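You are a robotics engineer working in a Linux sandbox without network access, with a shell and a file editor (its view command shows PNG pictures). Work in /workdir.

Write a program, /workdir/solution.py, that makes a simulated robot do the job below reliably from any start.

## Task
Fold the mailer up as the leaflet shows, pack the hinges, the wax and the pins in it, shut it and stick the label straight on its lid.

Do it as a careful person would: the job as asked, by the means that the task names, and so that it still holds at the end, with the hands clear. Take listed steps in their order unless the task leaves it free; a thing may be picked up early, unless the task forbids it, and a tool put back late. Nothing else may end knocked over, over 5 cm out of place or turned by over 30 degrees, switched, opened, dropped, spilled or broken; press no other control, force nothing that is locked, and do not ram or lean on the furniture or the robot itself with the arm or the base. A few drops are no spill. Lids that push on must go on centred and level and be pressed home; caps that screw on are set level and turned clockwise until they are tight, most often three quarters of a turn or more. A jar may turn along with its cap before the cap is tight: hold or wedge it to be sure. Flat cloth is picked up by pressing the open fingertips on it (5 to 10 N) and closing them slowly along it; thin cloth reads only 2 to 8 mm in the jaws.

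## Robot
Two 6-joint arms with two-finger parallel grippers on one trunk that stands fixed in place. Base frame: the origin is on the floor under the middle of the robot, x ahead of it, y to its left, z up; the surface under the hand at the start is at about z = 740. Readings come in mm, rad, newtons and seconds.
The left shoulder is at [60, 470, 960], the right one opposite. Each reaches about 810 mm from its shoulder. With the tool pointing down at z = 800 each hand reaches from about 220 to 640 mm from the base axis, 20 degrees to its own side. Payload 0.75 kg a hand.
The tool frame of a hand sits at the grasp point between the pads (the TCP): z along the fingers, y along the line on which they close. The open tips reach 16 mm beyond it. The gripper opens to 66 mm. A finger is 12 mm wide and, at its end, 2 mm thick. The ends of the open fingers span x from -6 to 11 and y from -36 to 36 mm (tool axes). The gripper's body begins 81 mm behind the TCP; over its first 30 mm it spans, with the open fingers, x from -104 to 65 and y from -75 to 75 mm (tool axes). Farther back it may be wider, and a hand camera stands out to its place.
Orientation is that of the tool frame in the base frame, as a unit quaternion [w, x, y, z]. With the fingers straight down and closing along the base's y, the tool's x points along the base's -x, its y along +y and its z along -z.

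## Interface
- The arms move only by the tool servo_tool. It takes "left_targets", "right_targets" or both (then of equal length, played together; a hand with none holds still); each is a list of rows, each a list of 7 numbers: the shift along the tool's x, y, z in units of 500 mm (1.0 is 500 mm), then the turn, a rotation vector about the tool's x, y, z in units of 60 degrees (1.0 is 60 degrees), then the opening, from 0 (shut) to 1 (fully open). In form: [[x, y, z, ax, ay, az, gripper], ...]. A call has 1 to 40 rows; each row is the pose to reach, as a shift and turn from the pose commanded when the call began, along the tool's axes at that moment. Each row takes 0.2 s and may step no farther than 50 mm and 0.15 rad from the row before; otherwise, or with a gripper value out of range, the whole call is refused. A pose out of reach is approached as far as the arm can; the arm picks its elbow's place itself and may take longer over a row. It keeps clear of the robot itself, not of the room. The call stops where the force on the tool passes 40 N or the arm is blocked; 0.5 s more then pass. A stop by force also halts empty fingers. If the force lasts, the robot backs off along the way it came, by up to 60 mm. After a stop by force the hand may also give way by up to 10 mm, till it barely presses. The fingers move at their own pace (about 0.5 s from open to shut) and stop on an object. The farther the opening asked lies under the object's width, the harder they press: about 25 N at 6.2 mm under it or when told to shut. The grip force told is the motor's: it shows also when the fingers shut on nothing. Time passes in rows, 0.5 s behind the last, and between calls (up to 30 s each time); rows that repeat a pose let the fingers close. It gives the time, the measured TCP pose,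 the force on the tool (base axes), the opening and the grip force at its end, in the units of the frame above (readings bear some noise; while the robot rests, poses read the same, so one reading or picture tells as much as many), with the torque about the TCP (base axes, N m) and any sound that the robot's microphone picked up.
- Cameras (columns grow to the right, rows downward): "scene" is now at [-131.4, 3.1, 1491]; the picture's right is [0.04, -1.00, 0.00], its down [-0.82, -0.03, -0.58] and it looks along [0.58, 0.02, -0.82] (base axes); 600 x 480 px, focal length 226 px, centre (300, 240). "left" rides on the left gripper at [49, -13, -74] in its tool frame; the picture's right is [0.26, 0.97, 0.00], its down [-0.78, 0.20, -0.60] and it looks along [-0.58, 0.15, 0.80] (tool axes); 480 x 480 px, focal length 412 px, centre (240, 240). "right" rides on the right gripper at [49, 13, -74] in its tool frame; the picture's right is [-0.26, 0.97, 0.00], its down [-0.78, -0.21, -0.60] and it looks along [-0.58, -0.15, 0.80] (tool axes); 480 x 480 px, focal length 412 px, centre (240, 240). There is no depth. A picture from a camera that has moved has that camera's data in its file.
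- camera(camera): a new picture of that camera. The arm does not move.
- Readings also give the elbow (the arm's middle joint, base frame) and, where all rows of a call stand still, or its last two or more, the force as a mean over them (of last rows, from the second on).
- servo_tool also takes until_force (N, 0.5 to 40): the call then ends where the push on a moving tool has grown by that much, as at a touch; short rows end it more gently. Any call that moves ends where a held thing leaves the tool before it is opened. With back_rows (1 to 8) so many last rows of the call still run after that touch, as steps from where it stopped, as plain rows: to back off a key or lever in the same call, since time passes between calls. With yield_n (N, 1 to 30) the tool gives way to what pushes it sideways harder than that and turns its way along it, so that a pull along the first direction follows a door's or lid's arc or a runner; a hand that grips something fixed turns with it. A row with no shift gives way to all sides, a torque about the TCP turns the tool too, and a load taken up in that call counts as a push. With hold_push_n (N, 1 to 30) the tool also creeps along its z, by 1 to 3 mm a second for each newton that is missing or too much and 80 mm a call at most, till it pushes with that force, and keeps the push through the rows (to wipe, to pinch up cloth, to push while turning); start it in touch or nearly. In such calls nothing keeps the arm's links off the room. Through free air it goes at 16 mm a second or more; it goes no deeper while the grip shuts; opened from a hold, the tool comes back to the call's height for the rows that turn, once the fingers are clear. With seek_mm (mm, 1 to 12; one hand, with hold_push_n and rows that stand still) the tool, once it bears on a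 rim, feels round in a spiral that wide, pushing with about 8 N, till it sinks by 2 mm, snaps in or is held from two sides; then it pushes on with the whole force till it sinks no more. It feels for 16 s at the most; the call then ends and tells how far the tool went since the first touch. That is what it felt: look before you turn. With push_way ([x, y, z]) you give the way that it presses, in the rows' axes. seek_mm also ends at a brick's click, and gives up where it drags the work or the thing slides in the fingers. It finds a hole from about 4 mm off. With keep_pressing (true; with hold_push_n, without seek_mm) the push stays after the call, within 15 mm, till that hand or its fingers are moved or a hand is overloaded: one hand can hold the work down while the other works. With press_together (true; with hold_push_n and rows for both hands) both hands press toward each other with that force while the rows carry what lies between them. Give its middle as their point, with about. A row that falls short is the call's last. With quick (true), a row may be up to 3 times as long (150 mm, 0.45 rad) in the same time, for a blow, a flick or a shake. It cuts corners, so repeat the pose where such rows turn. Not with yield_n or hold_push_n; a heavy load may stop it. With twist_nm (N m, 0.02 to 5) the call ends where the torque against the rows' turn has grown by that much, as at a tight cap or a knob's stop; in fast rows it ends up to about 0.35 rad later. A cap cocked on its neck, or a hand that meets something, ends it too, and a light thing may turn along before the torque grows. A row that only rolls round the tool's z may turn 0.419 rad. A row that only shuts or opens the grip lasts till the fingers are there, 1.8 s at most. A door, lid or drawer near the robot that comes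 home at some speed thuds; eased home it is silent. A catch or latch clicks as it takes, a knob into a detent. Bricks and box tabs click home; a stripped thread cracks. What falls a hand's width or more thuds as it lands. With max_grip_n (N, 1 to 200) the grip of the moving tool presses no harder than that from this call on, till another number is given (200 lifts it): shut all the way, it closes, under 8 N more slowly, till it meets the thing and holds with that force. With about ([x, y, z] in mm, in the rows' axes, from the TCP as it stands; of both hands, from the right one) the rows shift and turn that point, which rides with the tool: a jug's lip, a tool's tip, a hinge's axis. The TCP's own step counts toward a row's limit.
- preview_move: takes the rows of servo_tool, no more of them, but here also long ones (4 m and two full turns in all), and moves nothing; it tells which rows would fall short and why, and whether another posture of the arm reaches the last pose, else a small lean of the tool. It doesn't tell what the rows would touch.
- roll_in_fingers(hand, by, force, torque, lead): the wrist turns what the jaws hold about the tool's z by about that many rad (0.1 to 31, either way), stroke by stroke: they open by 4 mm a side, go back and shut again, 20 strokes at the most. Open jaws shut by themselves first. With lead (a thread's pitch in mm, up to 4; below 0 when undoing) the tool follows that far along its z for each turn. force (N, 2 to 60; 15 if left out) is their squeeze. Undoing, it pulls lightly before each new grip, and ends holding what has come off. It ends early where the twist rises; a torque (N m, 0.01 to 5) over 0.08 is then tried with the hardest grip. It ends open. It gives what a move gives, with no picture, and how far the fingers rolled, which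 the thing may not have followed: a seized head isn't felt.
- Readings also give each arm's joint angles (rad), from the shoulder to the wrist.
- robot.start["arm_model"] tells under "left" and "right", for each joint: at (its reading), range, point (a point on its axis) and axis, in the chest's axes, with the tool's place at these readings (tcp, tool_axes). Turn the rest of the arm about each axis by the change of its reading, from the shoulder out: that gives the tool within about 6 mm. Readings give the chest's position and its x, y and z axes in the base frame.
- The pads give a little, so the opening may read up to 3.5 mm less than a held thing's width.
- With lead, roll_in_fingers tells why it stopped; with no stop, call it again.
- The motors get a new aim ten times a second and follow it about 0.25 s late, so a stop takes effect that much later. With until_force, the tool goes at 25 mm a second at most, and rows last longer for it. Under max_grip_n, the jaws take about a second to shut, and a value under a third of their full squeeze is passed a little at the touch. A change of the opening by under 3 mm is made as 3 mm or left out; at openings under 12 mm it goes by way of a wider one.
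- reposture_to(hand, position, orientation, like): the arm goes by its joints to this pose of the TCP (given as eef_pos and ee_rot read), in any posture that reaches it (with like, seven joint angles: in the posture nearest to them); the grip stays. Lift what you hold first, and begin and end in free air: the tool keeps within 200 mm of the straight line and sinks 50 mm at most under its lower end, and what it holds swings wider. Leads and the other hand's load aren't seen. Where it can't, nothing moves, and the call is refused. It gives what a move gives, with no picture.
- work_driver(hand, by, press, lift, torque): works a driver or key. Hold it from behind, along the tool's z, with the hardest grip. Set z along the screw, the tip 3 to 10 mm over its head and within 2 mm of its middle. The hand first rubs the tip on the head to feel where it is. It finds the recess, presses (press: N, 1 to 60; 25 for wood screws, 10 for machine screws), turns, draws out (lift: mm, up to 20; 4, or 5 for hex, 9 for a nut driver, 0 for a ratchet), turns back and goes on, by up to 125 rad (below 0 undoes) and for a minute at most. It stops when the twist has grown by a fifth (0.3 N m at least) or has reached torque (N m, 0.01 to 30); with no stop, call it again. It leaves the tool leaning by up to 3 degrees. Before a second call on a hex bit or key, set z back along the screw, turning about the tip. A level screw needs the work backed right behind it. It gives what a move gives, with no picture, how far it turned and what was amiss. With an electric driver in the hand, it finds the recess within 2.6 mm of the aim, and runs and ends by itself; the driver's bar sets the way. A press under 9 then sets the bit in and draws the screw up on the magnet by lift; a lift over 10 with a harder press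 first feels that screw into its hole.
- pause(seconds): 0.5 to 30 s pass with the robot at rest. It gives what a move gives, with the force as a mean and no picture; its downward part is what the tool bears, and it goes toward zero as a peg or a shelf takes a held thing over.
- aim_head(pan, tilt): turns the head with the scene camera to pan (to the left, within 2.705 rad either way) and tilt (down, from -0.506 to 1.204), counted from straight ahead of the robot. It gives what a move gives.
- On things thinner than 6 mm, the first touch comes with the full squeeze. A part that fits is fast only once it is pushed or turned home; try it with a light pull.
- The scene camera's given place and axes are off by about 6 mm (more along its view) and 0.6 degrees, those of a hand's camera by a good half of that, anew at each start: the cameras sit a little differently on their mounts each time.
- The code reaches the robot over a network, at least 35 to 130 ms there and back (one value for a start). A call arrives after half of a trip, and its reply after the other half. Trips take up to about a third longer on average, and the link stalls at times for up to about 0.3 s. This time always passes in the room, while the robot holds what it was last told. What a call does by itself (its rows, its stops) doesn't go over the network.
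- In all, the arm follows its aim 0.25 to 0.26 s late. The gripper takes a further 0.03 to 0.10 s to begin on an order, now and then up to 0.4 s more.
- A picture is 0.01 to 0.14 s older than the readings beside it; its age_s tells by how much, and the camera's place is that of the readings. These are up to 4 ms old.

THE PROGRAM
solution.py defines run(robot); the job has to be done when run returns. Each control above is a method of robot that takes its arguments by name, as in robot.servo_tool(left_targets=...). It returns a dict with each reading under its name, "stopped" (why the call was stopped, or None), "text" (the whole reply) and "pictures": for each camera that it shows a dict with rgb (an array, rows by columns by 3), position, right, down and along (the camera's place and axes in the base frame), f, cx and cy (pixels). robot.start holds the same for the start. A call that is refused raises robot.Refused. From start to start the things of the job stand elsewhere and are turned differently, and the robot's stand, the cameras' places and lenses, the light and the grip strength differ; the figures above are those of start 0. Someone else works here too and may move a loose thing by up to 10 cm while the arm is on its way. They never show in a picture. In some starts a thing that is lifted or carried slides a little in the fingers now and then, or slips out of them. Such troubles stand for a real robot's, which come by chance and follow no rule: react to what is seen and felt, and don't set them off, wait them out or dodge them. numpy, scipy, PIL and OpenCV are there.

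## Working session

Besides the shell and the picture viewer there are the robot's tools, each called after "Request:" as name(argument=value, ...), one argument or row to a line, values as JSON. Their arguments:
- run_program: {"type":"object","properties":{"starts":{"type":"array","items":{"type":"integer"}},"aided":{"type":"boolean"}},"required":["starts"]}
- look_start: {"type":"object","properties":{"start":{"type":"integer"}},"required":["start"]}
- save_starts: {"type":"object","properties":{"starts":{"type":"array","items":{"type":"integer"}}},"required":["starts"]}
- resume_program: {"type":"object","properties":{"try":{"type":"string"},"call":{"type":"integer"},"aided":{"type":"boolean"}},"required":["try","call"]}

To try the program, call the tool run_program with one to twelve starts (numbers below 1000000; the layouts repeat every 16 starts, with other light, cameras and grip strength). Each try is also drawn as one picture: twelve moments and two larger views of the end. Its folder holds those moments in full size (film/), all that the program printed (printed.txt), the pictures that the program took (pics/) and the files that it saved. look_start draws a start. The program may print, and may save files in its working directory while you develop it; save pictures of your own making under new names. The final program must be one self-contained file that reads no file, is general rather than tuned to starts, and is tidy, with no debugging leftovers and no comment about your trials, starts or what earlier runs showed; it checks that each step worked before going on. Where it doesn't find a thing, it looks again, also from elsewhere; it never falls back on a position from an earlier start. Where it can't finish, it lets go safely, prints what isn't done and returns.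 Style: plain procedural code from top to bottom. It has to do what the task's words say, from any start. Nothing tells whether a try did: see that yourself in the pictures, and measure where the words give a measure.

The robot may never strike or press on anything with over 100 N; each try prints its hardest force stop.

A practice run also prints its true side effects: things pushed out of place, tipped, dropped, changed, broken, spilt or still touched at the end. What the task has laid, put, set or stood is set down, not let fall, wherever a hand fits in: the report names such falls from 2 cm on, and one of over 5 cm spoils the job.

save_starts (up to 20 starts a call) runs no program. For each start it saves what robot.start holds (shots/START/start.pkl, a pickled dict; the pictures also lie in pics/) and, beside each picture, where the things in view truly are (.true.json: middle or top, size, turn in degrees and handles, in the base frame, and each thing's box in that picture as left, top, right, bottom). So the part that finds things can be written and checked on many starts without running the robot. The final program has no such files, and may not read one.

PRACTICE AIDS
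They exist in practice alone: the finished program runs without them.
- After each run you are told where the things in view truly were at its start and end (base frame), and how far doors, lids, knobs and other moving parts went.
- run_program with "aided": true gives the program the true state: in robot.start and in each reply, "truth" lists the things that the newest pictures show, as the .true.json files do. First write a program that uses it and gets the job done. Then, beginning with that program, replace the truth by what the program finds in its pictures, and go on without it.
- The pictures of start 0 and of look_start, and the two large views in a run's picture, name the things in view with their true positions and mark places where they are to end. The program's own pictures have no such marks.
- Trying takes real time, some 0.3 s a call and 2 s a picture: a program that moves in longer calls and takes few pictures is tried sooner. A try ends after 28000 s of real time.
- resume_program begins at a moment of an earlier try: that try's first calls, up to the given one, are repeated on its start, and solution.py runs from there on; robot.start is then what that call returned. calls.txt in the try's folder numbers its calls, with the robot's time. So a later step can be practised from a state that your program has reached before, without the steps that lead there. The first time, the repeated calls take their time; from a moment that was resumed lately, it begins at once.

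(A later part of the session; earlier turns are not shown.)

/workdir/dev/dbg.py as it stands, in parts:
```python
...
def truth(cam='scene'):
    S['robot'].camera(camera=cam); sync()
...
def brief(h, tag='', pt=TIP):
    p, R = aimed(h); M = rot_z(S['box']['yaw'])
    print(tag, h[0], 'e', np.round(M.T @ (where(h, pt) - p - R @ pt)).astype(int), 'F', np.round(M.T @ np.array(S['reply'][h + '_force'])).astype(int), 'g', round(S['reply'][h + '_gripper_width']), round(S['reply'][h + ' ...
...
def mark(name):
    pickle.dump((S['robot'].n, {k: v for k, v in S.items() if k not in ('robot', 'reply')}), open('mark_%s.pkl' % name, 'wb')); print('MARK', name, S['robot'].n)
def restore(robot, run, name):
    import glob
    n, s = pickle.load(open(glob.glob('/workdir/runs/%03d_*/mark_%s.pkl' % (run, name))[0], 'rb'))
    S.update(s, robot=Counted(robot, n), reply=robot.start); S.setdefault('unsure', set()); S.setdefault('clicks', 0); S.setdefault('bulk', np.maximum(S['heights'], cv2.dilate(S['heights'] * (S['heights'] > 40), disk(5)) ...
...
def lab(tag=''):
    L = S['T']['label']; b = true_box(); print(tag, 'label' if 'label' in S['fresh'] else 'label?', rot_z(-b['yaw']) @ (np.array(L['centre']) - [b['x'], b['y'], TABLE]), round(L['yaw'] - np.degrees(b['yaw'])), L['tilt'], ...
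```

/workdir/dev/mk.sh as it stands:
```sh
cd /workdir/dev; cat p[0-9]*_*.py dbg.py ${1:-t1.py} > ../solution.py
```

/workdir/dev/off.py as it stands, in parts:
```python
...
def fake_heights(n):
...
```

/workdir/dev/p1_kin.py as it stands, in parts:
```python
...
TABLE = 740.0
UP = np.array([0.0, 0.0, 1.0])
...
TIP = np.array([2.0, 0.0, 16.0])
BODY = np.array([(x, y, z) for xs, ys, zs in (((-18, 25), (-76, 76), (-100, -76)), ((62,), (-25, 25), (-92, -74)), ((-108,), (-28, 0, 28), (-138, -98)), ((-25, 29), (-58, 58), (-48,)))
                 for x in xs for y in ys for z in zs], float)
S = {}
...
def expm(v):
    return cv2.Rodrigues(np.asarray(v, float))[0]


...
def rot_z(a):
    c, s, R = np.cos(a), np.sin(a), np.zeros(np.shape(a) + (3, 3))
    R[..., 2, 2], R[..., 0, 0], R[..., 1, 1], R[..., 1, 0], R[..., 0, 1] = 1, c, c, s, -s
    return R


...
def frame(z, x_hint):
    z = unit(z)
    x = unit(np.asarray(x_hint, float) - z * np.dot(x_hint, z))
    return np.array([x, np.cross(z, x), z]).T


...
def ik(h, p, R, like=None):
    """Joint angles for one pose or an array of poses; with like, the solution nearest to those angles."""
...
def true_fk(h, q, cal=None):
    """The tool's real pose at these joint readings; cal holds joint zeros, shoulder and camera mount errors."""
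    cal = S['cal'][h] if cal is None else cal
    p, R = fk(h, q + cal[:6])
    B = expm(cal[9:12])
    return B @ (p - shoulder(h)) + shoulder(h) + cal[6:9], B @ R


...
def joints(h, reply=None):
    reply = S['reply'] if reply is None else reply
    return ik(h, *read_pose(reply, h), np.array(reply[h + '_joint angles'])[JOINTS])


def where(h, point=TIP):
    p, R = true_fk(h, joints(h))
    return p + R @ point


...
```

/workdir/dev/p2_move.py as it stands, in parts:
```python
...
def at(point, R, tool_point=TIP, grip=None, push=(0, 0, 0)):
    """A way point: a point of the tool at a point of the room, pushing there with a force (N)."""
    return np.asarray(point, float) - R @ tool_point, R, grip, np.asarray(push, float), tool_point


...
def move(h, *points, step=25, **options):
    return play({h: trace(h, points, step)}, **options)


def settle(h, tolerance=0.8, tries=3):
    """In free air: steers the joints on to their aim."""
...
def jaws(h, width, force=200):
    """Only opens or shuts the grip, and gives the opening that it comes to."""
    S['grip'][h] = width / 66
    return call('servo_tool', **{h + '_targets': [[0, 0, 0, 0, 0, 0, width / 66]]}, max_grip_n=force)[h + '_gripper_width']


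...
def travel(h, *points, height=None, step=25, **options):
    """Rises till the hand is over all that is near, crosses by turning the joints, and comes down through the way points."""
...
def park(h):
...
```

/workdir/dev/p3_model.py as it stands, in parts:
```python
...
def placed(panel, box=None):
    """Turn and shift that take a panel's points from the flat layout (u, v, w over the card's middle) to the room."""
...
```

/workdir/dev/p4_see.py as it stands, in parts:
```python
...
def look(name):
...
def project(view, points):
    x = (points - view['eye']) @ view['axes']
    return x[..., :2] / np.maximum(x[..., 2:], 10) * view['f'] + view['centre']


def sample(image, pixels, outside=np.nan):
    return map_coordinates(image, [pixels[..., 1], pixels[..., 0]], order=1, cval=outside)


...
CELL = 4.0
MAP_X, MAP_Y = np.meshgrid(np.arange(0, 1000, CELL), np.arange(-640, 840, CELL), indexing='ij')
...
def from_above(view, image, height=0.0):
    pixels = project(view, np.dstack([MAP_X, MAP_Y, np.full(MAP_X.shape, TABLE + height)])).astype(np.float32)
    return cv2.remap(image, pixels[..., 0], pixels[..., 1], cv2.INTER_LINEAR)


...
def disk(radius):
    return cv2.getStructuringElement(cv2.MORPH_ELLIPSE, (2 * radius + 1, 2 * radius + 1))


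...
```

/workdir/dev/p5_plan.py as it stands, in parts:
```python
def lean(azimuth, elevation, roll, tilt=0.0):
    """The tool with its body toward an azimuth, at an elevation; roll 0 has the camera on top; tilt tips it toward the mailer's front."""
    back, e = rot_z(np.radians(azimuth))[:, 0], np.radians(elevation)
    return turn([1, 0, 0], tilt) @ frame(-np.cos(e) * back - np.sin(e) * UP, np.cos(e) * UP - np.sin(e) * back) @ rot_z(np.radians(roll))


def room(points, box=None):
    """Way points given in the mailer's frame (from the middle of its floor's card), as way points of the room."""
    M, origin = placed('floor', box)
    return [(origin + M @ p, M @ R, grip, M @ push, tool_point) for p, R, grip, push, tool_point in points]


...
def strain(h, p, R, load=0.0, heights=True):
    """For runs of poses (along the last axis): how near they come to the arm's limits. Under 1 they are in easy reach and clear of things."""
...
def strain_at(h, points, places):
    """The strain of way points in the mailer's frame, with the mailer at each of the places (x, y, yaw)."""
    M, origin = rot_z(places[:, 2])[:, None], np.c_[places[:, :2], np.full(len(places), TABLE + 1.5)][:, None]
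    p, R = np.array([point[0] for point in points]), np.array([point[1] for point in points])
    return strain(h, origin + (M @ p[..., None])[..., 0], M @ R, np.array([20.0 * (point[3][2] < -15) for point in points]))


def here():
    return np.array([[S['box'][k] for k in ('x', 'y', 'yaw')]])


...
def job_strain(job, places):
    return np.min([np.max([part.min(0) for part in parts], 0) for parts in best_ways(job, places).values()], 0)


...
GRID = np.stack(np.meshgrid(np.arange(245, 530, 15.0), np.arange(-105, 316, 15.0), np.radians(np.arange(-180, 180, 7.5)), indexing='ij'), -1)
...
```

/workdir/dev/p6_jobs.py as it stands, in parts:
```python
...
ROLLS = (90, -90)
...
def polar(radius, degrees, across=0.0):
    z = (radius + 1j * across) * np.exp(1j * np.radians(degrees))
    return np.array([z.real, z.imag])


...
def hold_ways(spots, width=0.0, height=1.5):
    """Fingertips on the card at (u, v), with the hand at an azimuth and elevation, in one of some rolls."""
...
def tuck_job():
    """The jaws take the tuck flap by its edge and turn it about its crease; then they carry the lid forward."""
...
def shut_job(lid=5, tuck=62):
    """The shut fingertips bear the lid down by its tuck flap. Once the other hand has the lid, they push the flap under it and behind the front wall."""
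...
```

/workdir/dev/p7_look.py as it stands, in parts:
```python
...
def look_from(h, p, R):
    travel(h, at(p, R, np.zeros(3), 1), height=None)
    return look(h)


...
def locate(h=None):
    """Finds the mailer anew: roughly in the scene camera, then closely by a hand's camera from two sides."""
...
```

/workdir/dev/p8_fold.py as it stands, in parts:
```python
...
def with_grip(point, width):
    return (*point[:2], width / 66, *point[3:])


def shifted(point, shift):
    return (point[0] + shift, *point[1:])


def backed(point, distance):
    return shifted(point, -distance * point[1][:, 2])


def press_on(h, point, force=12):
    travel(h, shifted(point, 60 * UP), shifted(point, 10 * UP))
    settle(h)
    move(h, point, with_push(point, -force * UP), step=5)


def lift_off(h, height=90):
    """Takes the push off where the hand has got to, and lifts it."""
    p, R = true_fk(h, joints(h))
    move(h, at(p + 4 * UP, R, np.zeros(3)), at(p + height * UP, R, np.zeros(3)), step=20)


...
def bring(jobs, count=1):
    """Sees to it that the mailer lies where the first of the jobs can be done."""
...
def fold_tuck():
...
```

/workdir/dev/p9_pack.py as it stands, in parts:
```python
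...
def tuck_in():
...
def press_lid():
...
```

Request:
resume_program(
  try="088_start7",
  call=89,
  aided=true,
)

```text
start 7: the program ran to its end; ended at 253 s after 24 calls; force stops 0; side effects: parcel label is still touched; picture: runs/090_start7/film.png
truly, at the start (base frame, mm): mailer middle [365.0, 29.0, 741.0], turned -107.0 degrees; hinges middle [320.0, 397.0, 753.0], turned -41.0 degrees; mailer inside top [369.0, 28.0, 743.0], turned -107.0 degrees; wax middle [482.0, 465.0, 750.0], turned -83.0 degrees; pins middle [619.0, 186.0, 752.0], turned 80.0 degrees; label middle [417.0, -301.0, 815.0], turned -75.0 degrees; mailer left inner wall middle [420.0, 207.0, 741.0], turned to 0.0 degrees (shut 90.0, open 0.0); mailer left wall top middle [411.0, 179.0, 741.0], turned to 0.0 degrees (shut 90.0, open 0.0); mailer left front ear middle [324.0, 166.0, 741.0], turned to -0.0 degrees (shut 90.0, open 0.0); mailer left outer wall middle [402.0, 149.0, 741.0], turned to -0.0 degrees (shut 90.0, open 0.0); mailer right front ear middle [253.0, -61.0, 741.0], turned to -0.0 degrees (shut 90.0, open 0.0); mailer right outer wall middle [327.0, -92.0, 741.0], turned to -0.0 degrees (shut 90.0, open 0.0); mailer front wall middle [287.0, 53.0, 741.0], turned to 0.0 degrees (shut 90.0, open 0.0); mailer right wall top middle [318.0, -121.0, 741.0], turned to 0.0 degrees (shut 90.0, open 0.0); mailer left back ear middle [477.0, 118.0, 741.0], turned to 0.0 degrees (shut 90.0, open 0.0); mailer right inner wall middle [309.0, -150.0, 741.0], turned to 0.0 degrees (shut 90.0, open 0.0)
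truly, at the end (base frame, mm): mailer middle [365.0, 29.0, 741.0], turned -107.0 degrees; hinges middle [320.0, 397.0, 753.0], turned -41.0 degrees; mailer inside top [369.0, 28.0, 743.0], turned -107.0 degrees; wax middle [482.0, 465.0, 750.0], turned -83.0 degrees; pins middle [619.0, 186.0, 752.0], turned 80.0 degrees; label middle [459.0, -289.0, 894.0], turned -67.0 degrees; label feeder middle [464.0, -288.0, 777.0], turned -75.0 degrees; mailer right inner wall middle [309.0, -150.0, 741.0], turned to 0.0 degrees (shut 90.0, open 0.0); mailer right back ear middle [406.0, -108.0, 741.0], turned to 0.0 degrees (shut 90.0, open 0.0); mailer right lid wing middle [488.0, -122.0, 741.0], turned to 0.0 degrees (shut 90.0, open 0.0); mailer right wall top middle [318.0, -121.0, 741.0], turned to 0.0 degrees (shut 90.0, open 0.0); mailer right outer wall middle [327.0, -92.0, 741.0], turned to -0.0 degrees (shut 90.0, open 0.0); mailer right front ear middle [253.0, -61.0, 741.0], turned to -0.0 degrees (shut 90.0, open 0.0); mailer lid middle [519.0, -19.0, 741.0], turned to -0.0 degrees (shut 90.0, open 0.0); mailer back wall middle [443.0, 4.0, 741.0], turned to -0.0 degrees (shut 90.0, open 0.0); mailer tuck flap middle [592.0, -42.0, 741.0], turned to -0.0 degrees (shut 90.0, open 0.0)
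truly, parts that move: mailer left inner wall turns from 90 (shut) to 0 (open) degrees: 0 at the start, 0 to 0 on the way, 0 at the end; mailer left wall top turns from 90 (shut) to 0 (open) degrees: 0 at the start, 0 to 0 on the way, 0 at the end; mailer left front ear turns from 90 (shut) to 0 (open) degrees: -0 at the start, -0 to -0 on the way, -0 at the end; mailer left outer wall turns from 90 (shut) to 0 (open) degrees: -0 at the start, -0 to -0 on the way, -0 at the end; mailer right front ear turns from 90 (shut) to 0 (open) degrees: -0 at the start, -0 to -0 on the way, -0 at the end; mailer right outer wall turns from 90 (shut) to 0 (open) degrees: -0 at the start, -0 to -0 on the way, -0 at the end; mailer front wall turns from 90 (shut) to 0 (open) degrees: 0 at the start, 0 to 0 on the way, 0 at the end; mailer right wall top turns from 90 (shut) to 0 (open) degrees: 0 at the start, 0 to 0 on the way, 0 at the end
shut tip [-34.7 -17.6   2.5] F [-1.7  2.5 -0.2] g 0.0 L [0.3 1.  3. ] [815.0, 822.0] 0 -75.0
(-16, 5, 40) tip [-34.6 -15.7   6.4] F [ 1.8 -0.8 -4.9] g 0.0 L [0.8 2.9 8. ] [815.0, 831.0] 0 -75.0
(-13, 8, 65) tip [-35.  -12.7   9. ] F [ 4.5 -4.1  2.1] g 0.0 L [ 1.   3.9 11. ] [815.0, 837.0] 0 -75.0
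(-10, 9, 80) tip [-36.5 -10.3   8.8] F [ 2.1 -5.2  1.2] g 0.0 L [ 1.   3.9 12. ] [815.0, 839.0] 0 -75.0
(-8, 11, 80) tip [-36.  -10.1   9.6] F [ 2.7 -4.2 -0.5] g 0.0 L [ 1.   3.9 12. ] [815.0, 839.0] 0 -75.0
(-6, 14, 80) tip [-35.4 -10.1  11.5] F [ 1.7 -2.2 -4.7] g 0.0 L [ 1.   3.9 13. ] [815.0, 842.0] 0 -75.0
(-4, 19, 80) tip [-35.   -9.9  14.4] F [ 1.4 -4.2 -6.9] g 0.0 L [ 1.   3.9 15. ] [815.0, 845.0] 0 -75.0
(0, 27, 80) tip [-33.6  -9.5  17.9] F [  0.8  -6.4 -10.4] g 0.0 L [ 1.   3.9 16. ] [815.0, 848.0] 0 -75.0
(6, 38, 80) tip [-37.1   5.7  38.2] F [-0.6 -0.3 -3.9] g 0.0 L [-0.8 24.  25. ] [815.0, 866.0] 28 -68.0
(14, 52, 80) tip [-36.7  13.7  51.3] F [-0.8 -0.3 -3.3] g 0.0 L [-0.9 31.3 32. ] [815.0, 879.0] 43 -68.0
(22, 80, 80) tip [-36.3  22.3  80.6] F [ 0.   0.8 -3.4] g 0.0 L [-3.  23.6 48. ] [819.0, 908.0] 81 -75.0
(22, 100, 25) tip [-34.1  21.3  99.2] F [-0.9  1.6  1.6] g 0.0 L [-0.7 43.7 79. ] [868.0, 920.0] 35 -67.0
MARK held 113
```

```bash
cd /workdir; cat > dev/c8.py <<'E'
exec(open('/workdir/dev/off.py').read())
def peel_pt(a, r, az, el, roll, x):
    o, z = polar(r, 180 - a)
    return at([x, -11 + o, 73.5 + z], lean(az, el, roll, -a), grip=0)
for n in range(16):
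    fake_heights(n); S['bulk'] = 0 * S['heights']; L = S['T']['label']; place = np.array([[*L['centre'][:2], np.radians(L['yaw'])]])
    out = []
    for top, sx in ((110, -35), (110, 35), (100, -35), (100, 35)):
        row = []
        for az in range(-180, 1, 15):
            best = 9
            for roll in ROLLS:
                x = sx; side = abs(az + 90)
                if side > 35 and (az < -90) != (x < 0): continue
                el, a0 = 14 * np.sin(np.radians(side)) ** 2, 18
                P = [backed(peel_pt(a0, 7, az, el, roll, x), 30)] + [peel_pt(a, 7, az, el, roll, x) for a in np.linspace(a0, top, 8)] + [peel_pt(top, 30, az, el, roll, x)]
                P += [shifted(P[-1], 45 * UP)]
                low = min((p + BODY @ R.T)[:, 2].min() for p, R, *_ in P)
                best = min(best, strain_at('right', P, place)[0] + 9 * (low < 8))
            row.append('%d' % min(best * 10, 9) if best < 1 else '+' if best < 1.2 else '-')
        out.append(''.join(row))
    print('%2d' % n, ' | '.join(out))
E
python dev/c8.py
```

```text
 0 ------+48---- | -----824+---- | ------819---- | -----604+----
 1 -----96------ | ----848-+62-- | ----846------ | ----438-+62--
 2 --657++77---- | ----9-98+---- | --337+-73---- | ----9-+56+---
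 3 -------+8---- | -------9536-- | -------+8---- | -------9504--
 4 ----+306----- | ----601---+-- | ----8006----- | ----301---+--
 5 -----418----- | ----713+--7-- | ----8118----- | ----303+--7--
 6 -----404+---- | ----6006----- | ----9204+---- | ----4006-----
 7 --+744--8---- | ----47-+624-- | --8414--8---- | ----47-+622--
 8 ------------- | ------------- | --+98+-89---- | ----7-++-----
 9 ----8-------- | ----54--951-- | ---94-------- | ----14--951--
10 --85---95---- | ----6+-7479-- | --52---95---- | ----6+-7337--
11 ------------- | ------------- | ------------- | -------------
12 ------54+---- | ----+406----- | -----924+---- | ----8106-----
13 ------------- | ---------95-- | ------------- | ---------95--
14 ------------- | ------------- | ---+99-89---- | ----8+++-----
15 ------------- | ----------8-- | ---+--------- | ----------8--
```

```bash
cd /workdir; cat > dev/c8.py <<'E'
exec(open('/workdir/dev/off.py').read())
def peel_pt(a, r, az, el, roll, x):
    o, z = polar(r, 180 - a)
    return at([x, -11 + o, 73.5 + z], lean(az, el, roll, -a), grip=0)
for n in range(16):
    fake_heights(n); S['bulk'] = 0 * S['heights']; L = S['T']['label']; place = np.array([[*L['centre'][:2], np.radians(L['yaw'])]])
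    if n == 0: print([j['range'] for j in S['robot'].start['arm_model']['right']['joints']])
    out = []
    for a0, top, e in ((25, 108, 0), (25, 108, 20), (42, 108, 0), (42, 108, 20), (30, 95, 10)):
        row = []
        for az in range(-180, 1, 15):
            best = 9
            for roll in ROLLS:
              for x in (-35, 35):
                side = abs(az + 90)
                if side > 35 and (az < -90) != (x < 0): continue
                el = e * np.sin(np.radians(side)) ** 2
                P = [backed(peel_pt(a0, 7, az, el, roll, x), 30)] + [peel_pt(a, 7, az, el, roll, x) for a in np.linspace(a0, top, 8)] + [peel_pt(top, 25, az, el, roll, x)]
                P += [shifted(peel_pt(70, 25, az, el, roll, x), 45 * UP)]
                low = min((p + BODY @ R.T)[:, 2].min() for p, R, *_ in P)
                best = min(best, strain_at('right', P, place)[0] + 9 * (low < 6))
            row.append('%d' % min(best * 10, 9) if best < 1 else '+' if best < 1.2 else '-')
        out.append(''.join(row))
    print('%2d' % n, ' | '.join(out))
E
python dev/c8.py
```

```text
Traceback (most recent call last):
  File "/workdir/dev/c8.py", line 7, in <module>
    if n == 0: print([j['range'] for j in S['robot'].start['arm_model']['right']['joints']])
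                                          ~~~~~~~~~~~~~~~~~~~~~~~~~~~~~~~~~~~~~~^^^^^^^^^^
KeyError: 'joints'
```

```bash
cd /workdir; sed -i "s/print(\[j\['range'\] for j in S\['robot'\].start\['arm_model'\]\['right'\]\['joints'\]\])/print(str(S['robot'].start['arm_model']['right'])[:900])/" dev/c8.py; python dev/c8.py
```

```text
{'at': [1.10113, 0.60476, 0.0, 0.66846, 0.00035, 1.88583, 1.09572], 'range': [[-3.05433, 3.05433], [-1.81514, 1.22173], [0.0, 0.0], [0.03491, 3.10669], [-3.05433, 3.05433], [-1.8326, 2.19911], [-3.05433, 3.05433]], 'point': [[60.0, -470.0, -48.1], [60.0, -470.0, 0.0], [60.0, -470.0, 0.0], [159.4, -274.2, 213.0], [245.9, -103.7, 271.6], [289.2, -18.5, 300.9], [288.3, -20.1, 196.2]], 'axis': [[0.0, 0.0, 1.0], [-0.8917, 0.4526, 0.0], [0.0, 0.0, 0.0], [-0.8917, 0.4526, 0.0], [0.4327, 0.8525, 0.2933], [-0.8918, 0.4525, 0.0003], [-0.0082, -0.0154, -0.9998]], 'slides': [False, False, False, False, False, False, False], 'tcp': [287.6, -21.6, 101.2], 'tool_axes': [[-1.0, -0.0047, 0.0074], [-0.0048, 0.9999, -0.0154], [-0.0074, -0.0154, -0.9999]]}
 0 -----7139---- | -----8138---- | -----7139---- | -----8138-+-- | ----+5019----
 1 ----536++63-- | ----746++51-- | ----536-842-- | ----746-611-- | ---+126-952--
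 2 --036+9659+-- | --756+967---- | --0139+559+-- | --7549+57---- | --015+9317+--
 3 -------9500-- | ----7+-9526-- | ----58+7300-- | --7-48+6326-- | ----6+-8500--
 4 ----1006----- | ----3005--+-- | ----1006--+-- | ----3006--8-- | ----0006--+--
 5 ----2018--8-- | ----4018-+6-- | ----2018-+7-- | ----4018-84-- | ---+0018-+7--
 6 ----3004+---- | ----3004+---- | ----2004+---- | ----3004+-+-- | ----2004+----
 7 --42149+620-- | --+6149+614-- | --420398510-- | --+61398304-- | --4004+9610--
 8 --999++++---- | ----++++----- | --999++++---- | ----++++----- | --9758+66----
 9 --+7149-952-- | ----239-841-- | --+7127-631-- | ----237-501-- | --+5017-841--
10 --116++6313-- | --8457+635+-- | --1016+5013-- | --8417+525+-- | --2057-6203--
11 ------------- | ----------6-- | ----------6-- | ----------4-- | ----------6--
12 ----8304+---- | ----9304+-+-- | ----8304+-+-- | ----9304+-7-- | ----6004+-+--
13 ---------94-- | ---------84-- | ---------84-- | --------961-- | ---------84--
14 --++9++++---- | -----+++----- | --++9++++---- | -----+++----- | --+858+66----
15 ---7------8-- | ---+------8-- | ---7203---8-- | ---+103--95-- | ---6------8--
```

```bash
cd /workdir; cat dev/clr.py dev/c7.py; sed -n 1,30p runs/080_start7/solution.py >/dev/null; grep -n "def run" -A14 runs/080_start7/solution.py; ls runs | sed -n '76,81p'; ls runs/07[7-9]*/mark* runs/080*/mark*
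```

```text
exec(open('/workdir/dev/off.py').read())
from scipy.spatial import ConvexHull
from functools import lru_cache
def blk(xs, ys, zs): return [(x, y, z) for x in xs for y in ys for z in zs]
@lru_cache(None)
def pieces(w):
    P = {}
    for s in (1, -1):
        P['f%+d' % s] = blk((-3, 8), (s * w, s * (w + 2)), (16,)) + blk((-21, 24), (s * (w + 4), s * (w + 22)), (-38,)) + blk((-25, 29), (s * (w + 6), s * (w + 26)), (-54,)) + blk((-18, 22), (s * (w + 6), s * (w + 26)), (-76,))
    P.update(rail=blk((-18, 27), (-76, 76), (-101, -76)), cam=blk((25, 62), (-22, 22), (-95, -73)), d405=blk((-108, -40), (-28, 28), (-138, -98)), motor=blk((-38, 20), (-30, 30), (-230, -100)))
    return {k: (np.array(v, float), np.unique(np.round(ConvexHull(v).equations, 6), axis=0)) for k, v in P.items()}
def fill(shape, step=4):
    sh = np.array(shape, np.float32); g = np.stack(np.meshgrid(*[np.arange(a, b, step) for a, b in zip(sh.min(0), sh.max(0))]), -1).reshape(-1, 2)
    g = g[[cv2.pointPolygonTest(sh, tuple(map(float, p)), False) > 0 for p in g]]
    e = np.vstack([a + (b - a) * np.linspace(0, 1, int(np.linalg.norm(b - a) / 3) + 2)[:, None] for a, b in zip(sh, np.roll(sh, -1, 0))])
    return np.c_[np.vstack([g, e]), np.zeros(len(g) + len(e))]
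FILL = {k: fill(s, 6) for k, s in SHAPES.items()}
def mk(**a):
    b = dict({k: 0.0 for k in PANELS}, x=0., y=0., yaw=0.)
    for k, v in a.items():
        k = {'bear': 'back ear', 'fear': 'front ear'}.get(k.rstrip('pm_'), k) if k[:4] in ('bear', 'fear') and len(k) == 4 else k
        for name in PANELS:
            key = name.replace('back ', 'b').replace('front ', 'f').replace('+', 'P').replace('-', 'M')
            if k in (name, key, key.rstrip('PM'), name.rstrip('+-')): b[name] = float(v)
    return b
def cloud(box):
    pts, own = [], []
    for k in FILL:
        R, p = placed(k, box); pts.append(FILL[k] @ R.T + p - UP * (TABLE + 1.5)); own += [k] * len(FILL[k])
    return np.vstack(pts), np.array(own)
def hand_points(pt):
    out = []
    for k, (V, _) in pieces(round((pt[2] or 0) * 33)).items():
        I, J = np.triu_indices(len(V), 1); out.append((V[I, None] + (V[J] - V[I])[:, None] * np.linspace(0, 1, 5)[:, None]).reshape(-1, 3))
    return np.vstack(out) @ pt[1].T + pt[0]
def gaps(pt, cl, skip=(), near=22):
    """Sorted (gap, piece, panel); panels in skip are not counted near the tool point."""
    P, own = cl; X = (P - pt[0]) @ pt[1]
    keep = ~(np.isin(own, skip) & (np.linalg.norm(X - pt[4], axis=1) < near)); X, own = X[keep], own[keep]
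    out = []
    for k, (V, E) in pieces(round((pt[2] or 0) * 33)).items():
        d = (X @ E[:, :3].T + E[:, 3]).max(1) - 1.5
        for _ in range(2):
            i = d.argmin(); out.append((round(float(d[i])), k, str(own[i]))); d = np.where(own == own[i], 1e3, d)
        if k[0] != 'f': out.append((round(float((V @ pt[1].T + pt[0])[:, 2].min() + 1.5)), k, 'table'))
    return sorted(out)
def hands_gap(a, b):
    X = hand_points(a); return gaps(b, (X, np.array(['hand'] * len(X))))
def show(tag, g, under=10): print(tag, [x for x in g if x[0] < under])
exec(open('/workdir/dev/off.py').read())
for n in range(16):
    fake_heights(n); S['bulk'] = 0 * S['heights']; L = S['T']['label']; out = []
    for az in (0, -30, 30):
      row = []
      for el in (20, 30, 40, 50, 60):
        ways = [[at([0, -26, 73.5], lean(-90 + az, el, roll), grip=0)] for roll in ROLLS]
        row.append(min(float(strain_at('right', w, np.array([[*L['centre'][:2], np.radians(L['yaw'])]]))[0]) for w in ways))
      out.append(np.round(row, 1))
    print(n, L['centre'][:2], L['yaw'], *out)
1418:def run(robot):
1419-    restore(robot, 77, 'wings2'); S['only'] = ['lid', 'tuck']
1420-    fold_tuck(); locate()
1421-    mark('tuck')
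1422-    tuck_in()
1423-    mark('press')
1424-    if S['box']['lid'] < 65: return
1425-    press_lid()
1426-    mark('label')
074_start7
075_start7
076_start7
077_start7
078_start7
079_start7
runs/077_start7/mark_label.pkl
runs/077_start7/mark_press.pkl
runs/077_start7/mark_tuck.pkl
runs/077_start7/mark_wings2.pkl
runs/078_start7/mark_tuck.pkl
runs/079_start7/mark_tuck.pkl
runs/080_start7/mark_label.pkl
runs/080_start7/mark_press.pkl
runs/080_start7/mark_tuck.pkl
```

```bash
cd /workdir; cat > dev/p91_label.py <<'E'


LABEL = np.array([(-45, -35, 0), (45, -35, 0), (45, 35, 0), (-45, 35, 0)], float)
LABEL_SPOT = np.array([20, 1.75, 56.5])


def snap(view, image, corners, spread, reaches):
    """Shifts and turns the corners of a convex thing till its outline lies where the image falls off. Also gives the share of the outline found."""
    middle, x = corners.mean(0), np.zeros(6)

    def moved(x):
        return middle + (corners - middle) @ expm(x[3:] * np.radians(spread[3:])).T + x[:3] * spread[:3]

    for reach in reaches:
        ends = cv2.convexHull(project(view, moved(x)).astype(np.float32), returnPoints=False).ravel()
        a, b, t = np.repeat(ends, 16), np.repeat(np.roll(ends, -1), 16), np.tile(np.linspace(0.08, 0.92, 16), len(ends))[:, None]

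        def outline(x):
            pixels = project(view, moved(x))
            return pixels[a] + t * (pixels[b] - pixels[a]), pixels[b] - pixels[a]

        points, along = outline(x)
        n, steps = along[:, ::-1] * [1, -1] / np.linalg.norm(along, axis=1, keepdims=True), np.arange(-reach - 1.5, reach + 1.6, 0.5)
        line = sample(image, points[:, None] + n[:, None] * steps[:, None])
        drop = np.nan_to_num(line[:, :-6] - line[:, 6:])
        target, found = points + n * steps[3 + drop.argmax(1)][:, None], drop.max(1) > 0.15
        fit = least_squares(lambda x: np.r_[((outline(x)[0] - target) * n).sum(1)[found], x], x, loss='cauchy', f_scale=max(reach / 5, 0.7), max_nfev=20)
        x = fit.x
    return moved(x), (np.abs(fit.fun[:-6]) < 1.5).sum() / len(a)


def whiteness(view, radius=9):
    """How light the darkest colour is, with print closed over."""
    return cv2.morphologyEx(np.log(view['rgb'].min(2)), cv2.MORPH_CLOSE, disk(radius))


def look_down(h, target, distance):
    """A picture of a point from as nearly straight above as the hand can get."""
    offset, axes = S['mount'][h]
    ways = [(frame(-lean(azimuth, elevation, 0)[:, 2] * -1, rot_z(np.radians(spin))[:, 0]) @ axes.T, (90 - elevation) / 40)
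            for spin in range(0, 360, 20) for azimuth, elevation in [(0, 90)] + [(a, e) for e in (78, 66, 54) for a in range(0, 360, 45)]]
    R = np.array([R for R, _ in ways])
    p = target - distance * R @ axes[:, 2] - R @ offset
    strains = strain(h, p[:, None], R[:, None])
    k = np.argmin(np.where(strains < 0.95, np.maximum(strains, 0.5) + [price for _, price in ways] + 0.05 * np.abs(ik(h, p, R) - S['aim'][h]).max(1), 99))
    print('look down', strains[k], ways[k][1])
    return look_from(h, p[k], R[k])


def peel_way(azimuth, roll, corner, first, last):
    """The jaws take a free corner of the label and turn it back over the feeder's edge, since it only peels at a wide angle."""
    stages = [(a, a, 7 + a / 50) for a in np.linspace(first, last, 7)] + [(last, 116, 15), (last, 116, 24), (70, 105, 60), (55, 95, 100)]
    way = [at([corner, -11 - radius * np.cos(np.radians(a)), 72 + radius * np.sin(np.radians(a))], lean(azimuth, 0, roll, -tilt), grip=0) for tilt, a, radius in stages]
    return [backed(way[0], 35)] + way


def lay_way(azimuth, roll, corner):
    """The label in the jaws, sloping down to its far edge, comes down on the lid and is laid flat."""
    far = LABEL_SPOT + [corner, 35, 0]
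    return [at(far + [0, *polar(53, 180 - slope)] + lift * UP, lean(azimuth, 0, roll, -tilt), grip=0)
            for tilt, slope, lift in ((35, 35, 22), (35, 35, 0), (33, 22, 0), (31, 14, 0), (30, 7 + abs(azimuth + 90) / 20, 0))]


def label_grips():
    """The ways in which the right hand can peel the label off the feeder, with their prices."""
    grips, bulk, S['bulk'] = {}, S['bulk'], 0 * S['bulk']
    for azimuth in range(-150, -29, 15):
        for roll in ROLLS:
            for corner in (-35, 35):
                for first, last in ((28, 110), (42, 110), (28, 97), (42, 97)):
                    way, grip = peel_way(azimuth, roll, corner, first, last), (azimuth, roll, corner)
                    worst = strain_at('right', way, S['label'][None])[0]
                    if worst < 0.95 and (azimuth + 90) * corner > -1200:
                        grips[grip] = min(grips.get(grip, (9,)), (max(worst, 0.5) + (110 - last) / 25 + first / 200 + abs(azimuth + 90) / 300, first, last))
    S['bulk'] = bulk
    best = min(grips.values(), default=(0,))[0]
    return {grip: price for grip, price in grips.items() if price[0] < best + 0.45}


def label_job():
    holds = hold_ways([(20, 24, azimuth, elevation, ROLLS) for azimuth in (90, 125, 160) for elevation in (55, 70)], 0, 56.5)
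    return [[lay_way(*grip) for grip in label_grips()], holds, 'right']
E
cat > dev/c9.py <<'E'
exec(open('/workdir/dev/off.py').read())
for n in range(16):
    fake_heights(n); S['bulk'] = 0 * S['heights']; L = S['T']['label']; S['label'] = np.array([*L['centre'][:2], np.radians(L['yaw'])])
    g = label_grips(); P = GRID.reshape(-1, 3); P = P[(P[:, 0] > 330) & (P[:, 0] < 480) & (np.abs(P[:, 1] - 30) < 100)]
    S['box'].update(front=88, back=90, lid=0, tuck=62)
    a = job_strain(label_job(), P); b = np.maximum(a, job_strain(shut_job(), P))
    print(n, [k + v[1:] for k, v in g.items()])
    print('   ', np.unique(np.round(np.degrees(P[a < 0.6, 2]))), '|', np.unique(np.round(np.degrees(P[b < 0.7, 2]))))
E
sh dev/mk.sh; python dev/c9.py 2>&1 | cut -c1-330
```

```text
0 [(-105, 90, 35, 28, 110), (-90, 90, 35, 28, 110), (-75, 90, -35, 28, 110), (-75, 90, 35, 28, 110)]
    [-112. -105.  -98.  -90.  -82.  -75.  -68.  -60.  -53.  -45.  -38.  -30.  -22.  -15.   -7.    0.    7.   15.   22.   30.   38.   45.   53.   60.] | [-120. -112.  -82.  -75.  -68.  -60.  -53.  -45.  -38.  -30.  -22.  -15.   -7.    0.    7.   15.   22.   30.   38.   45.   53.]
1 [(-120, 90, 35, 28, 110), (-105, 90, -35, 28, 110), (-105, 90, 35, 28, 110), (-90, 90, -35, 28, 110), (-90, 90, 35, 28, 110), (-60, -90, 35, 42, 110), (-45, -90, 35, 42, 110), (-30, -90, 35, 28, 110)]
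    [-128. -120. -112. -105.  -98.  -90.  -82.  -75.  -68.  -60.  -53.  -45.  -38.  -30.  -22.  -15.   -7.    0.    7.   15.   22.   30.   38.   45.   53.   60.   68.   75.] | [-128. -120. -112.  -82.  -75.  -68.  -60.  -53.  -45.  -38.  -30.  -22.  -15.   -7.    0.    7.   15.   22.   30.   38.   45.   53.   60.   68.]
2 [(-150, 90, -35, 28, 110), (-135, 90, -35, 28, 110), (-120, 90, -35, 42, 110), (-120, 90, 35, 42, 110), (-75, -90, -35, 28, 110), (-75, -90, 35, 28, 110), (-60, -90, -35, 28, 110)]
    [-105.  -98.  -90.  -82.  -75.  -68.  -60.  -53.  -45.  -38.  -30.  -22.  -15.   -7.    0.    7.   15.   22.   30.   38.   45.   53.   60.   68.   75.   82.   90.   98.  105.] | [-82. -75. -68. -60. -53. -45. -38. -30. -22. -15.  -7.   0.   7.  15.  22.  30.  38.  45.  53.  60.  68.]
3 [(-120, 90, 35, 42, 110), (-105, 90, 35, 42, 110), (-75, -90, -35, 42, 110), (-75, -90, 35, 42, 110), (-60, -90, -35, 42, 110), (-60, -90, 35, 28, 110), (-45, -90, 35, 28, 110), (-30, -90, 35, 28, 110)]
    [-135. -128. -120. -112. -105.  -98.  -90.  -82.  -75.  -68.  -60.  -53.  -45.  -38.  -30.  -22.  -15.   -7.    0.    7.   15.   22.   30.   38.   45.   53.   60.   68.   75.] | [-135. -128. -120. -112.  -82.  -75.  -68.  -60.  -53.  -45.  -38.  -30.  -22.  -15.   -7.    0.    7.   15.   22.   30.   38.   45.   53.   60.   6
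4 [(-120, 90, -35, 28, 110), (-120, 90, 35, 28, 110), (-105, 90, -35, 28, 110), (-105, 90, 35, 28, 110), (-90, 90, -35, 28, 110), (-90, 90, 35, 42, 110), (-75, 90, -35, 28, 110)]
    [-105.  -98.  -90.  -82.  -75.  -68.  -60.  -53.  -45.  -38.  -30.  -22.  -15.   -7.    0.    7.   15.   22.   30.   38.   45.   53.   60.   68.   75.   82.   90.] | [-82. -75. -68. -60. -53. -45. -38. -30. -22. -15.  -7.   0.   7.  15.  22.  30.  38.  45.  53.  60.  68.]
5 [(-120, 90, 35, 28, 110), (-105, 90, -35, 28, 110), (-105, 90, 35, 28, 110), (-90, 90, -35, 28, 110), (-90, 90, 35, 28, 110), (-75, 90, -35, 28, 110)]
    [-105.  -98.  -90.  -82.  -75.  -68.  -60.  -53.  -45.  -38.  -30.  -22.  -15.   -7.    0.    7.   15.   22.   30.   38.   45.   53.   60.   68.   75.] | [-82. -75. -68. -60. -53. -45. -38. -30. -22. -15.  -7.   0.   7.  15.  22.  30.  38.  45.  53.  60.  68.]
6 [(-120, 90, 35, 28, 110), (-105, 90, -35, 28, 110), (-105, 90, 35, 28, 110), (-90, 90, -35, 28, 110), (-90, 90, 35, 28, 110), (-75, 90, -35, 28, 110)]
    [-105.  -98.  -90.  -82.  -75.  -68.  -60.  -53.  -45.  -38.  -30.  -22.  -15.   -7.    0.    7.   15.   22.   30.   38.   45.   53.   60.   68.   75.] | [-82. -75. -68. -60. -53. -45. -38. -30. -22. -15.  -7.   0.   7.  15.  22.  30.  38.  45.  53.  60.  68.]
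7 [(-150, 90, -35, 28, 110), (-135, 90, -35, 28, 110), (-120, 90, -35, 28, 110), (-120, 90, 35, 28, 110), (-105, 90, -35, 28, 110), (-105, 90, 35, 42, 110), (-75, -90, 35, 42, 110), (-60, -90, -35, 42, 110), (-60, -90, 35, 42, 110), (-45, -90, 35, 28, 110), (-30, -90, 35, 28, 110)]
    [-120. -112. -105.  -98.  -90.  -82.  -75.  -68.  -60.  -53.  -45.  -38.  -30.  -22.  -15.   -7.    0.    7.   15.   22.   30.   38.   45.   53.   60.   68.   75.   82.   90.   98.] | [-120. -112.  -82.  -75.  -68.  -60.  -53.  -45.  -38.  -30.  -22.  -15.   -7.    0.    7.   15.   22.   30.   38.   45.   53.   60.   68.]
8 [(-150, 90, -35, 28, 97), (-135, 90, -35, 28, 97), (-120, 90, -35, 28, 97), (-120, 90, 35, 42, 97), (-105, 90, -35, 28, 97), (-75, -90, -35, 28, 97), (-75, -90, 35, 28, 97), (-60, -90, -35, 28, 97)]
    [-105.  -98.  -90.  -82.  -75.  -68.  -60.  -53.  -45.  -38.  -30.  -22.  -15.   -7.    0.    7.   15.   22.   30.   38.   45.   53.   60.   68.   75.   82.   90.   98.  105.] | [-82. -75. -68. -60. -53. -45. -38. -30. -22. -15.  -7.   0.   7.  15.  22.  30.  38.  45.  53.  60.  68.]
9 [(-135, 90, -35, 28, 110), (-120, 90, -35, 28, 110), (-120, 90, 35, 28, 110), (-105, 90, -35, 28, 110), (-105, 90, 35, 28, 110), (-90, 90, -35, 28, 110), (-60, -90, 35, 42, 110), (-45, -90, 35, 28, 110), (-30, -90, 35, 28, 110)]
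    [-120. -112. -105.  -98.  -90.  -82.  -75.  -68.  -60.  -53.  -45.  -38.  -30.  -22.  -15.   -7.    0.    7.   15.   22.   30.   38.   45.   53.   60.   68.   75.   82.   90.   98.] | [-120. -112.  -82.  -75.  -68.  -60.  -53.  -45.  -38.  -30.  -22.  -15.   -7.    0.    7.   15.   22.   30.   38.   45.   53.   60.   68.]
10 [(-150, 90, -35, 28, 110), (-135, 90, -35, 28, 110), (-120, 90, -35, 42, 110), (-120, 90, 35, 42, 110), (-105, 90, -35, 42, 110), (-75, -90, -35, 42, 110), (-75, -90, 35, 28, 110), (-60, -90, -35, 28, 110), (-60, -90, 35, 28, 110), (-45, -90, 35, 28, 110), (-30, -90, 35, 28, 110)]
    [-120. -112. -105.  -98.  -90.  -82.  -75.  -68.  -60.  -53.  -45.  -38.  -30.  -22.  -15.   -7.    0.    7.   15.   22.   30.   38.   45.   53.   60.   68.   75.   82.   90.   98.] | [-120. -112.  -82.  -75.  -68.  -60.  -53.  -45.  -38.  -30.  -22.  -15.   -7.    0.    7.   15.   22.   30.   38.   45.   53.   60.   68.]
11 [(-30, -90, 35, 42, 110)]
    [-135. -128. -120.  -75.  -68.  -60.  -53.  -45.  -38.  -30.  -22.] | [-135. -128. -120.  -75.  -68.  -60.  -53.  -45.  -38.  -30.  -22.]
12 [(-105, 90, 35, 28, 110), (-90, 90, -35, 28, 110), (-90, 90, 35, 28, 110), (-75, 90, -35, 28, 110), (-75, 90, 35, 28, 110)]
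    [-112. -105.  -98.  -90.  -82.  -75.  -68.  -60.  -53.  -45.  -38.  -30.  -22.  -15.   -7.    0.    7.   15.   22.   30.   38.   45.   53.   60.] | [-120. -112.  -82.  -75.  -68.  -60.  -53.  -45.  -38.  -30.  -22.  -15.   -7.    0.    7.   15.   22.   30.   38.   45.   53.]
13 [(-45, -90, 35, 42, 110), (-30, -90, 35, 28, 110)]
    [-135. -128. -120. -112. -105.  -75.  -68.  -60.  -53.  -45.  -38.  -30.  -22.  -15.   -7.] | [-135. -128. -120. -112.  -75.  -68.  -60.  -53.  -45.  -38.  -30.  -22.  -15.   -7.]
14 [(-150, 90, -35, 28, 97), (-135, 90, -35, 28, 97), (-120, 90, -35, 28, 97), (-120, 90, 35, 28, 97), (-105, 90, -35, 28, 97), (-75, -90, -35, 28, 97), (-75, -90, 35, 28, 97), (-60, -90, -35, 28, 97)]
    [-105.  -98.  -90.  -82.  -75.  -68.  -60.  -53.  -45.  -38.  -30.  -22.  -15.   -7.    0.    7.   15.   22.   30.   38.   45.   53.   60.   68.   75.   82.   90.   98.  105.] | [-82. -75. -68. -60. -53. -45. -38. -30. -22. -15.  -7.   0.   7.  15.  22.  30.  38.  45.  53.  60.  68.]
15 [(-135, 90, -35, 28, 110), (-90, 90, -35, 42, 110)]
    [-90. -82. -75. -68. -60. -53. -45. -38. -30. -22. -15.  -7.   0.   7.  15.  22.  30.  38.  45.  53.  60.  68.  75.  82.  90.  98.] | [-82. -68. -60. -53. -45. -38. -30. -22. -15.  -7.   0.   7.  15.  22.  30.  38.  45.  53.  60.  68.]
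```

```bash
cd /workdir; cat >> dev/p91_label.py <<'E'


def white_patch(view, height, near, within):
    """The place and the turn (give or take a half turn) of the label-sized white patch that lies at a height near a point."""
    white = from_above(view, whiteness(view, 1 if view['name'] == 'scene' else 9), height)
    white = np.where(np.hypot(MAP_X - near[0], MAP_Y - near[1]) < within, white, 0)
    count, blobs, stats, middles = cv2.connectedComponentsWithStats(cv2.morphologyEx((white > white.max() - 0.25).astype(np.uint8), cv2.MORPH_OPEN, disk(1)))
    for k in sorted(range(1, count), key=lambda k: abs(stats[k, 4] * CELL ** 2 - 6300)):
        (x, y), (a, b), angle = cv2.minAreaRect(np.c_[MAP_X[blobs == k], MAP_Y[blobs == k]].astype(np.float32))
        if 65 < max(a, b) < 115 and 45 < min(a, b) < 90:
            return np.array([x, y, np.radians(angle + 90 * (a < b))])


def find_label():
    """Where the label lies on its feeder; the dark feeder tells which edge is the free one."""
    rough = white_patch(look('scene'), 75, (420, -260), 230)
    print('rough', rough)
    for _ in range(3):
        view = look_down('right', np.r_[rough[:2], TABLE + 75], 230)
        place = white_patch(view, 75, rough, 110)
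        if place is not None:
            sides = [np.nanmean(sample(view['light'], project(view, np.array([(u, v, 75) for u in (-30, 0, 30)]) @ rot_z(place[2]).T + [*place[:2], TABLE]))) for v in (-50, 50)]
            corners, share = snap(view, whiteness(view), LABEL @ rot_z(place[2] + np.pi * (sides[0] < sides[1])).T + [*place[:2], TABLE + 75], np.array([20, 20, 3, 0.5, 0.5, 15]), (14, 7, 3))
            along = corners[1] + corners[2] - corners[0] - corners[3]
            S['label'] = np.r_[corners.mean(0)[:2], np.arctan2(along[1], along[0])]
            L = S['T']['label']; print('label', share, sides, corners.mean(0) - L['centre'], np.degrees(S['label'][2]) - L['yaw'])
            if share > 0.5:
                return corners.mean(0)[2]


def peel_label(grip, first, last):
    h = 'right'
    points = room(peel_way(*grip, first, last), dict(zip(('x', 'y', 'yaw'), S['label'])))
    travel(h, with_grip(points[0], first * 0.7))
    settle(h)
    move(h, with_grip(points[1], first * 0.7), step=6)
    settle(h)
    jaws(h, 0)
    move(h, *points[2:], step=5)
    truth(h); lab('peeled')


def held_label(grip):
    """The corners of the label in the right hand, as the left hand's camera sees them."""
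    azimuth, roll, corner = grip
    p, R = true_fk('right', joints('right'))
    corners = p + ((LABEL - [corner, -18, 0]) @ lean(azimuth, 0, roll) + TIP) @ R.T
    view = look_down('left', corners[2:].mean(0), 220)
    seen, share = snap(view, whiteness(view), corners, np.array([6, 6, 3, 5, 5, 10]), (30, 16, 8, 4, 3))
    print('held', share, ((seen - corners) @ placed('floor')[0]).ravel()); lab()
    return seen, share


def lay_label(grip, holder):
    h, g, points = 'right', 'left', room(lay_way(*grip))
    travel(h, points[0], height=100)
    settle(h)
    mark('over')
    corners, share = held_label(grip)
    M, origin = placed('floor')
    edge, middle = M.T @ (corners[2] - corners[3]), corners[2:].mean(0)
    spin, target = rot_z(-np.arctan2(edge[1], edge[0])), origin + M @ (LABEL_SPOT + [0, 35, abs(edge[2]) / 4])
    slip = where(h) - (points[0][0] + points[0][1] @ TIP)
    points = [(target + spin @ (p + slip - middle) + 22 * UP, spin @ R, *rest) for p, R, *rest in points]
    move(h, points[0], step=5)
    settle(h)
    held_label(grip)
    for p in points[1:]:
        move(h, p, step=4); truth(g); lab(); brief(h)
    mark('laid')
    press_on(g, room(holder)[0], 10)
    truth(g); lab('pressed')
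    jaws(h, 8); truth(g); lab('open')
    for d in (10, 20, 45):
        move(h, with_grip(backed(points[-1], d), 8), step=4); truth(); lab(); brief(h)
    lift_off(g)
    park(h)
    look_down(g, origin + M @ LABEL_SPOT, 220); lab('free')
    mark('wipe')
E
python - <<'E'
s=open('/workdir/dev/p91_label.py').read()
s=s.replace("frame(-lean(azimuth, elevation, 0)[:, 2] * -1, ","frame(lean(azimuth, elevation, 0)[:, 2], ")
open('/workdir/dev/p91_label.py','w').write(s)
E
cat > dev/t1.py <<'E'
def run(robot):
    restore(robot, 77, 'wings2'); S['only'] = ['lid', 'tuck']
    park('left'); park('right')
    find_label()
    bring([tuck_job(), shut_job(), label_job()], 3)
    fold_tuck(); locate()
    tuck_in()
    press_lid(); locate()
    mark('label')
    print(here() * [1, 1, 57.3], job_strain(label_job(), here()))
E
sh dev/mk.sh
```

```text
(no output)
```

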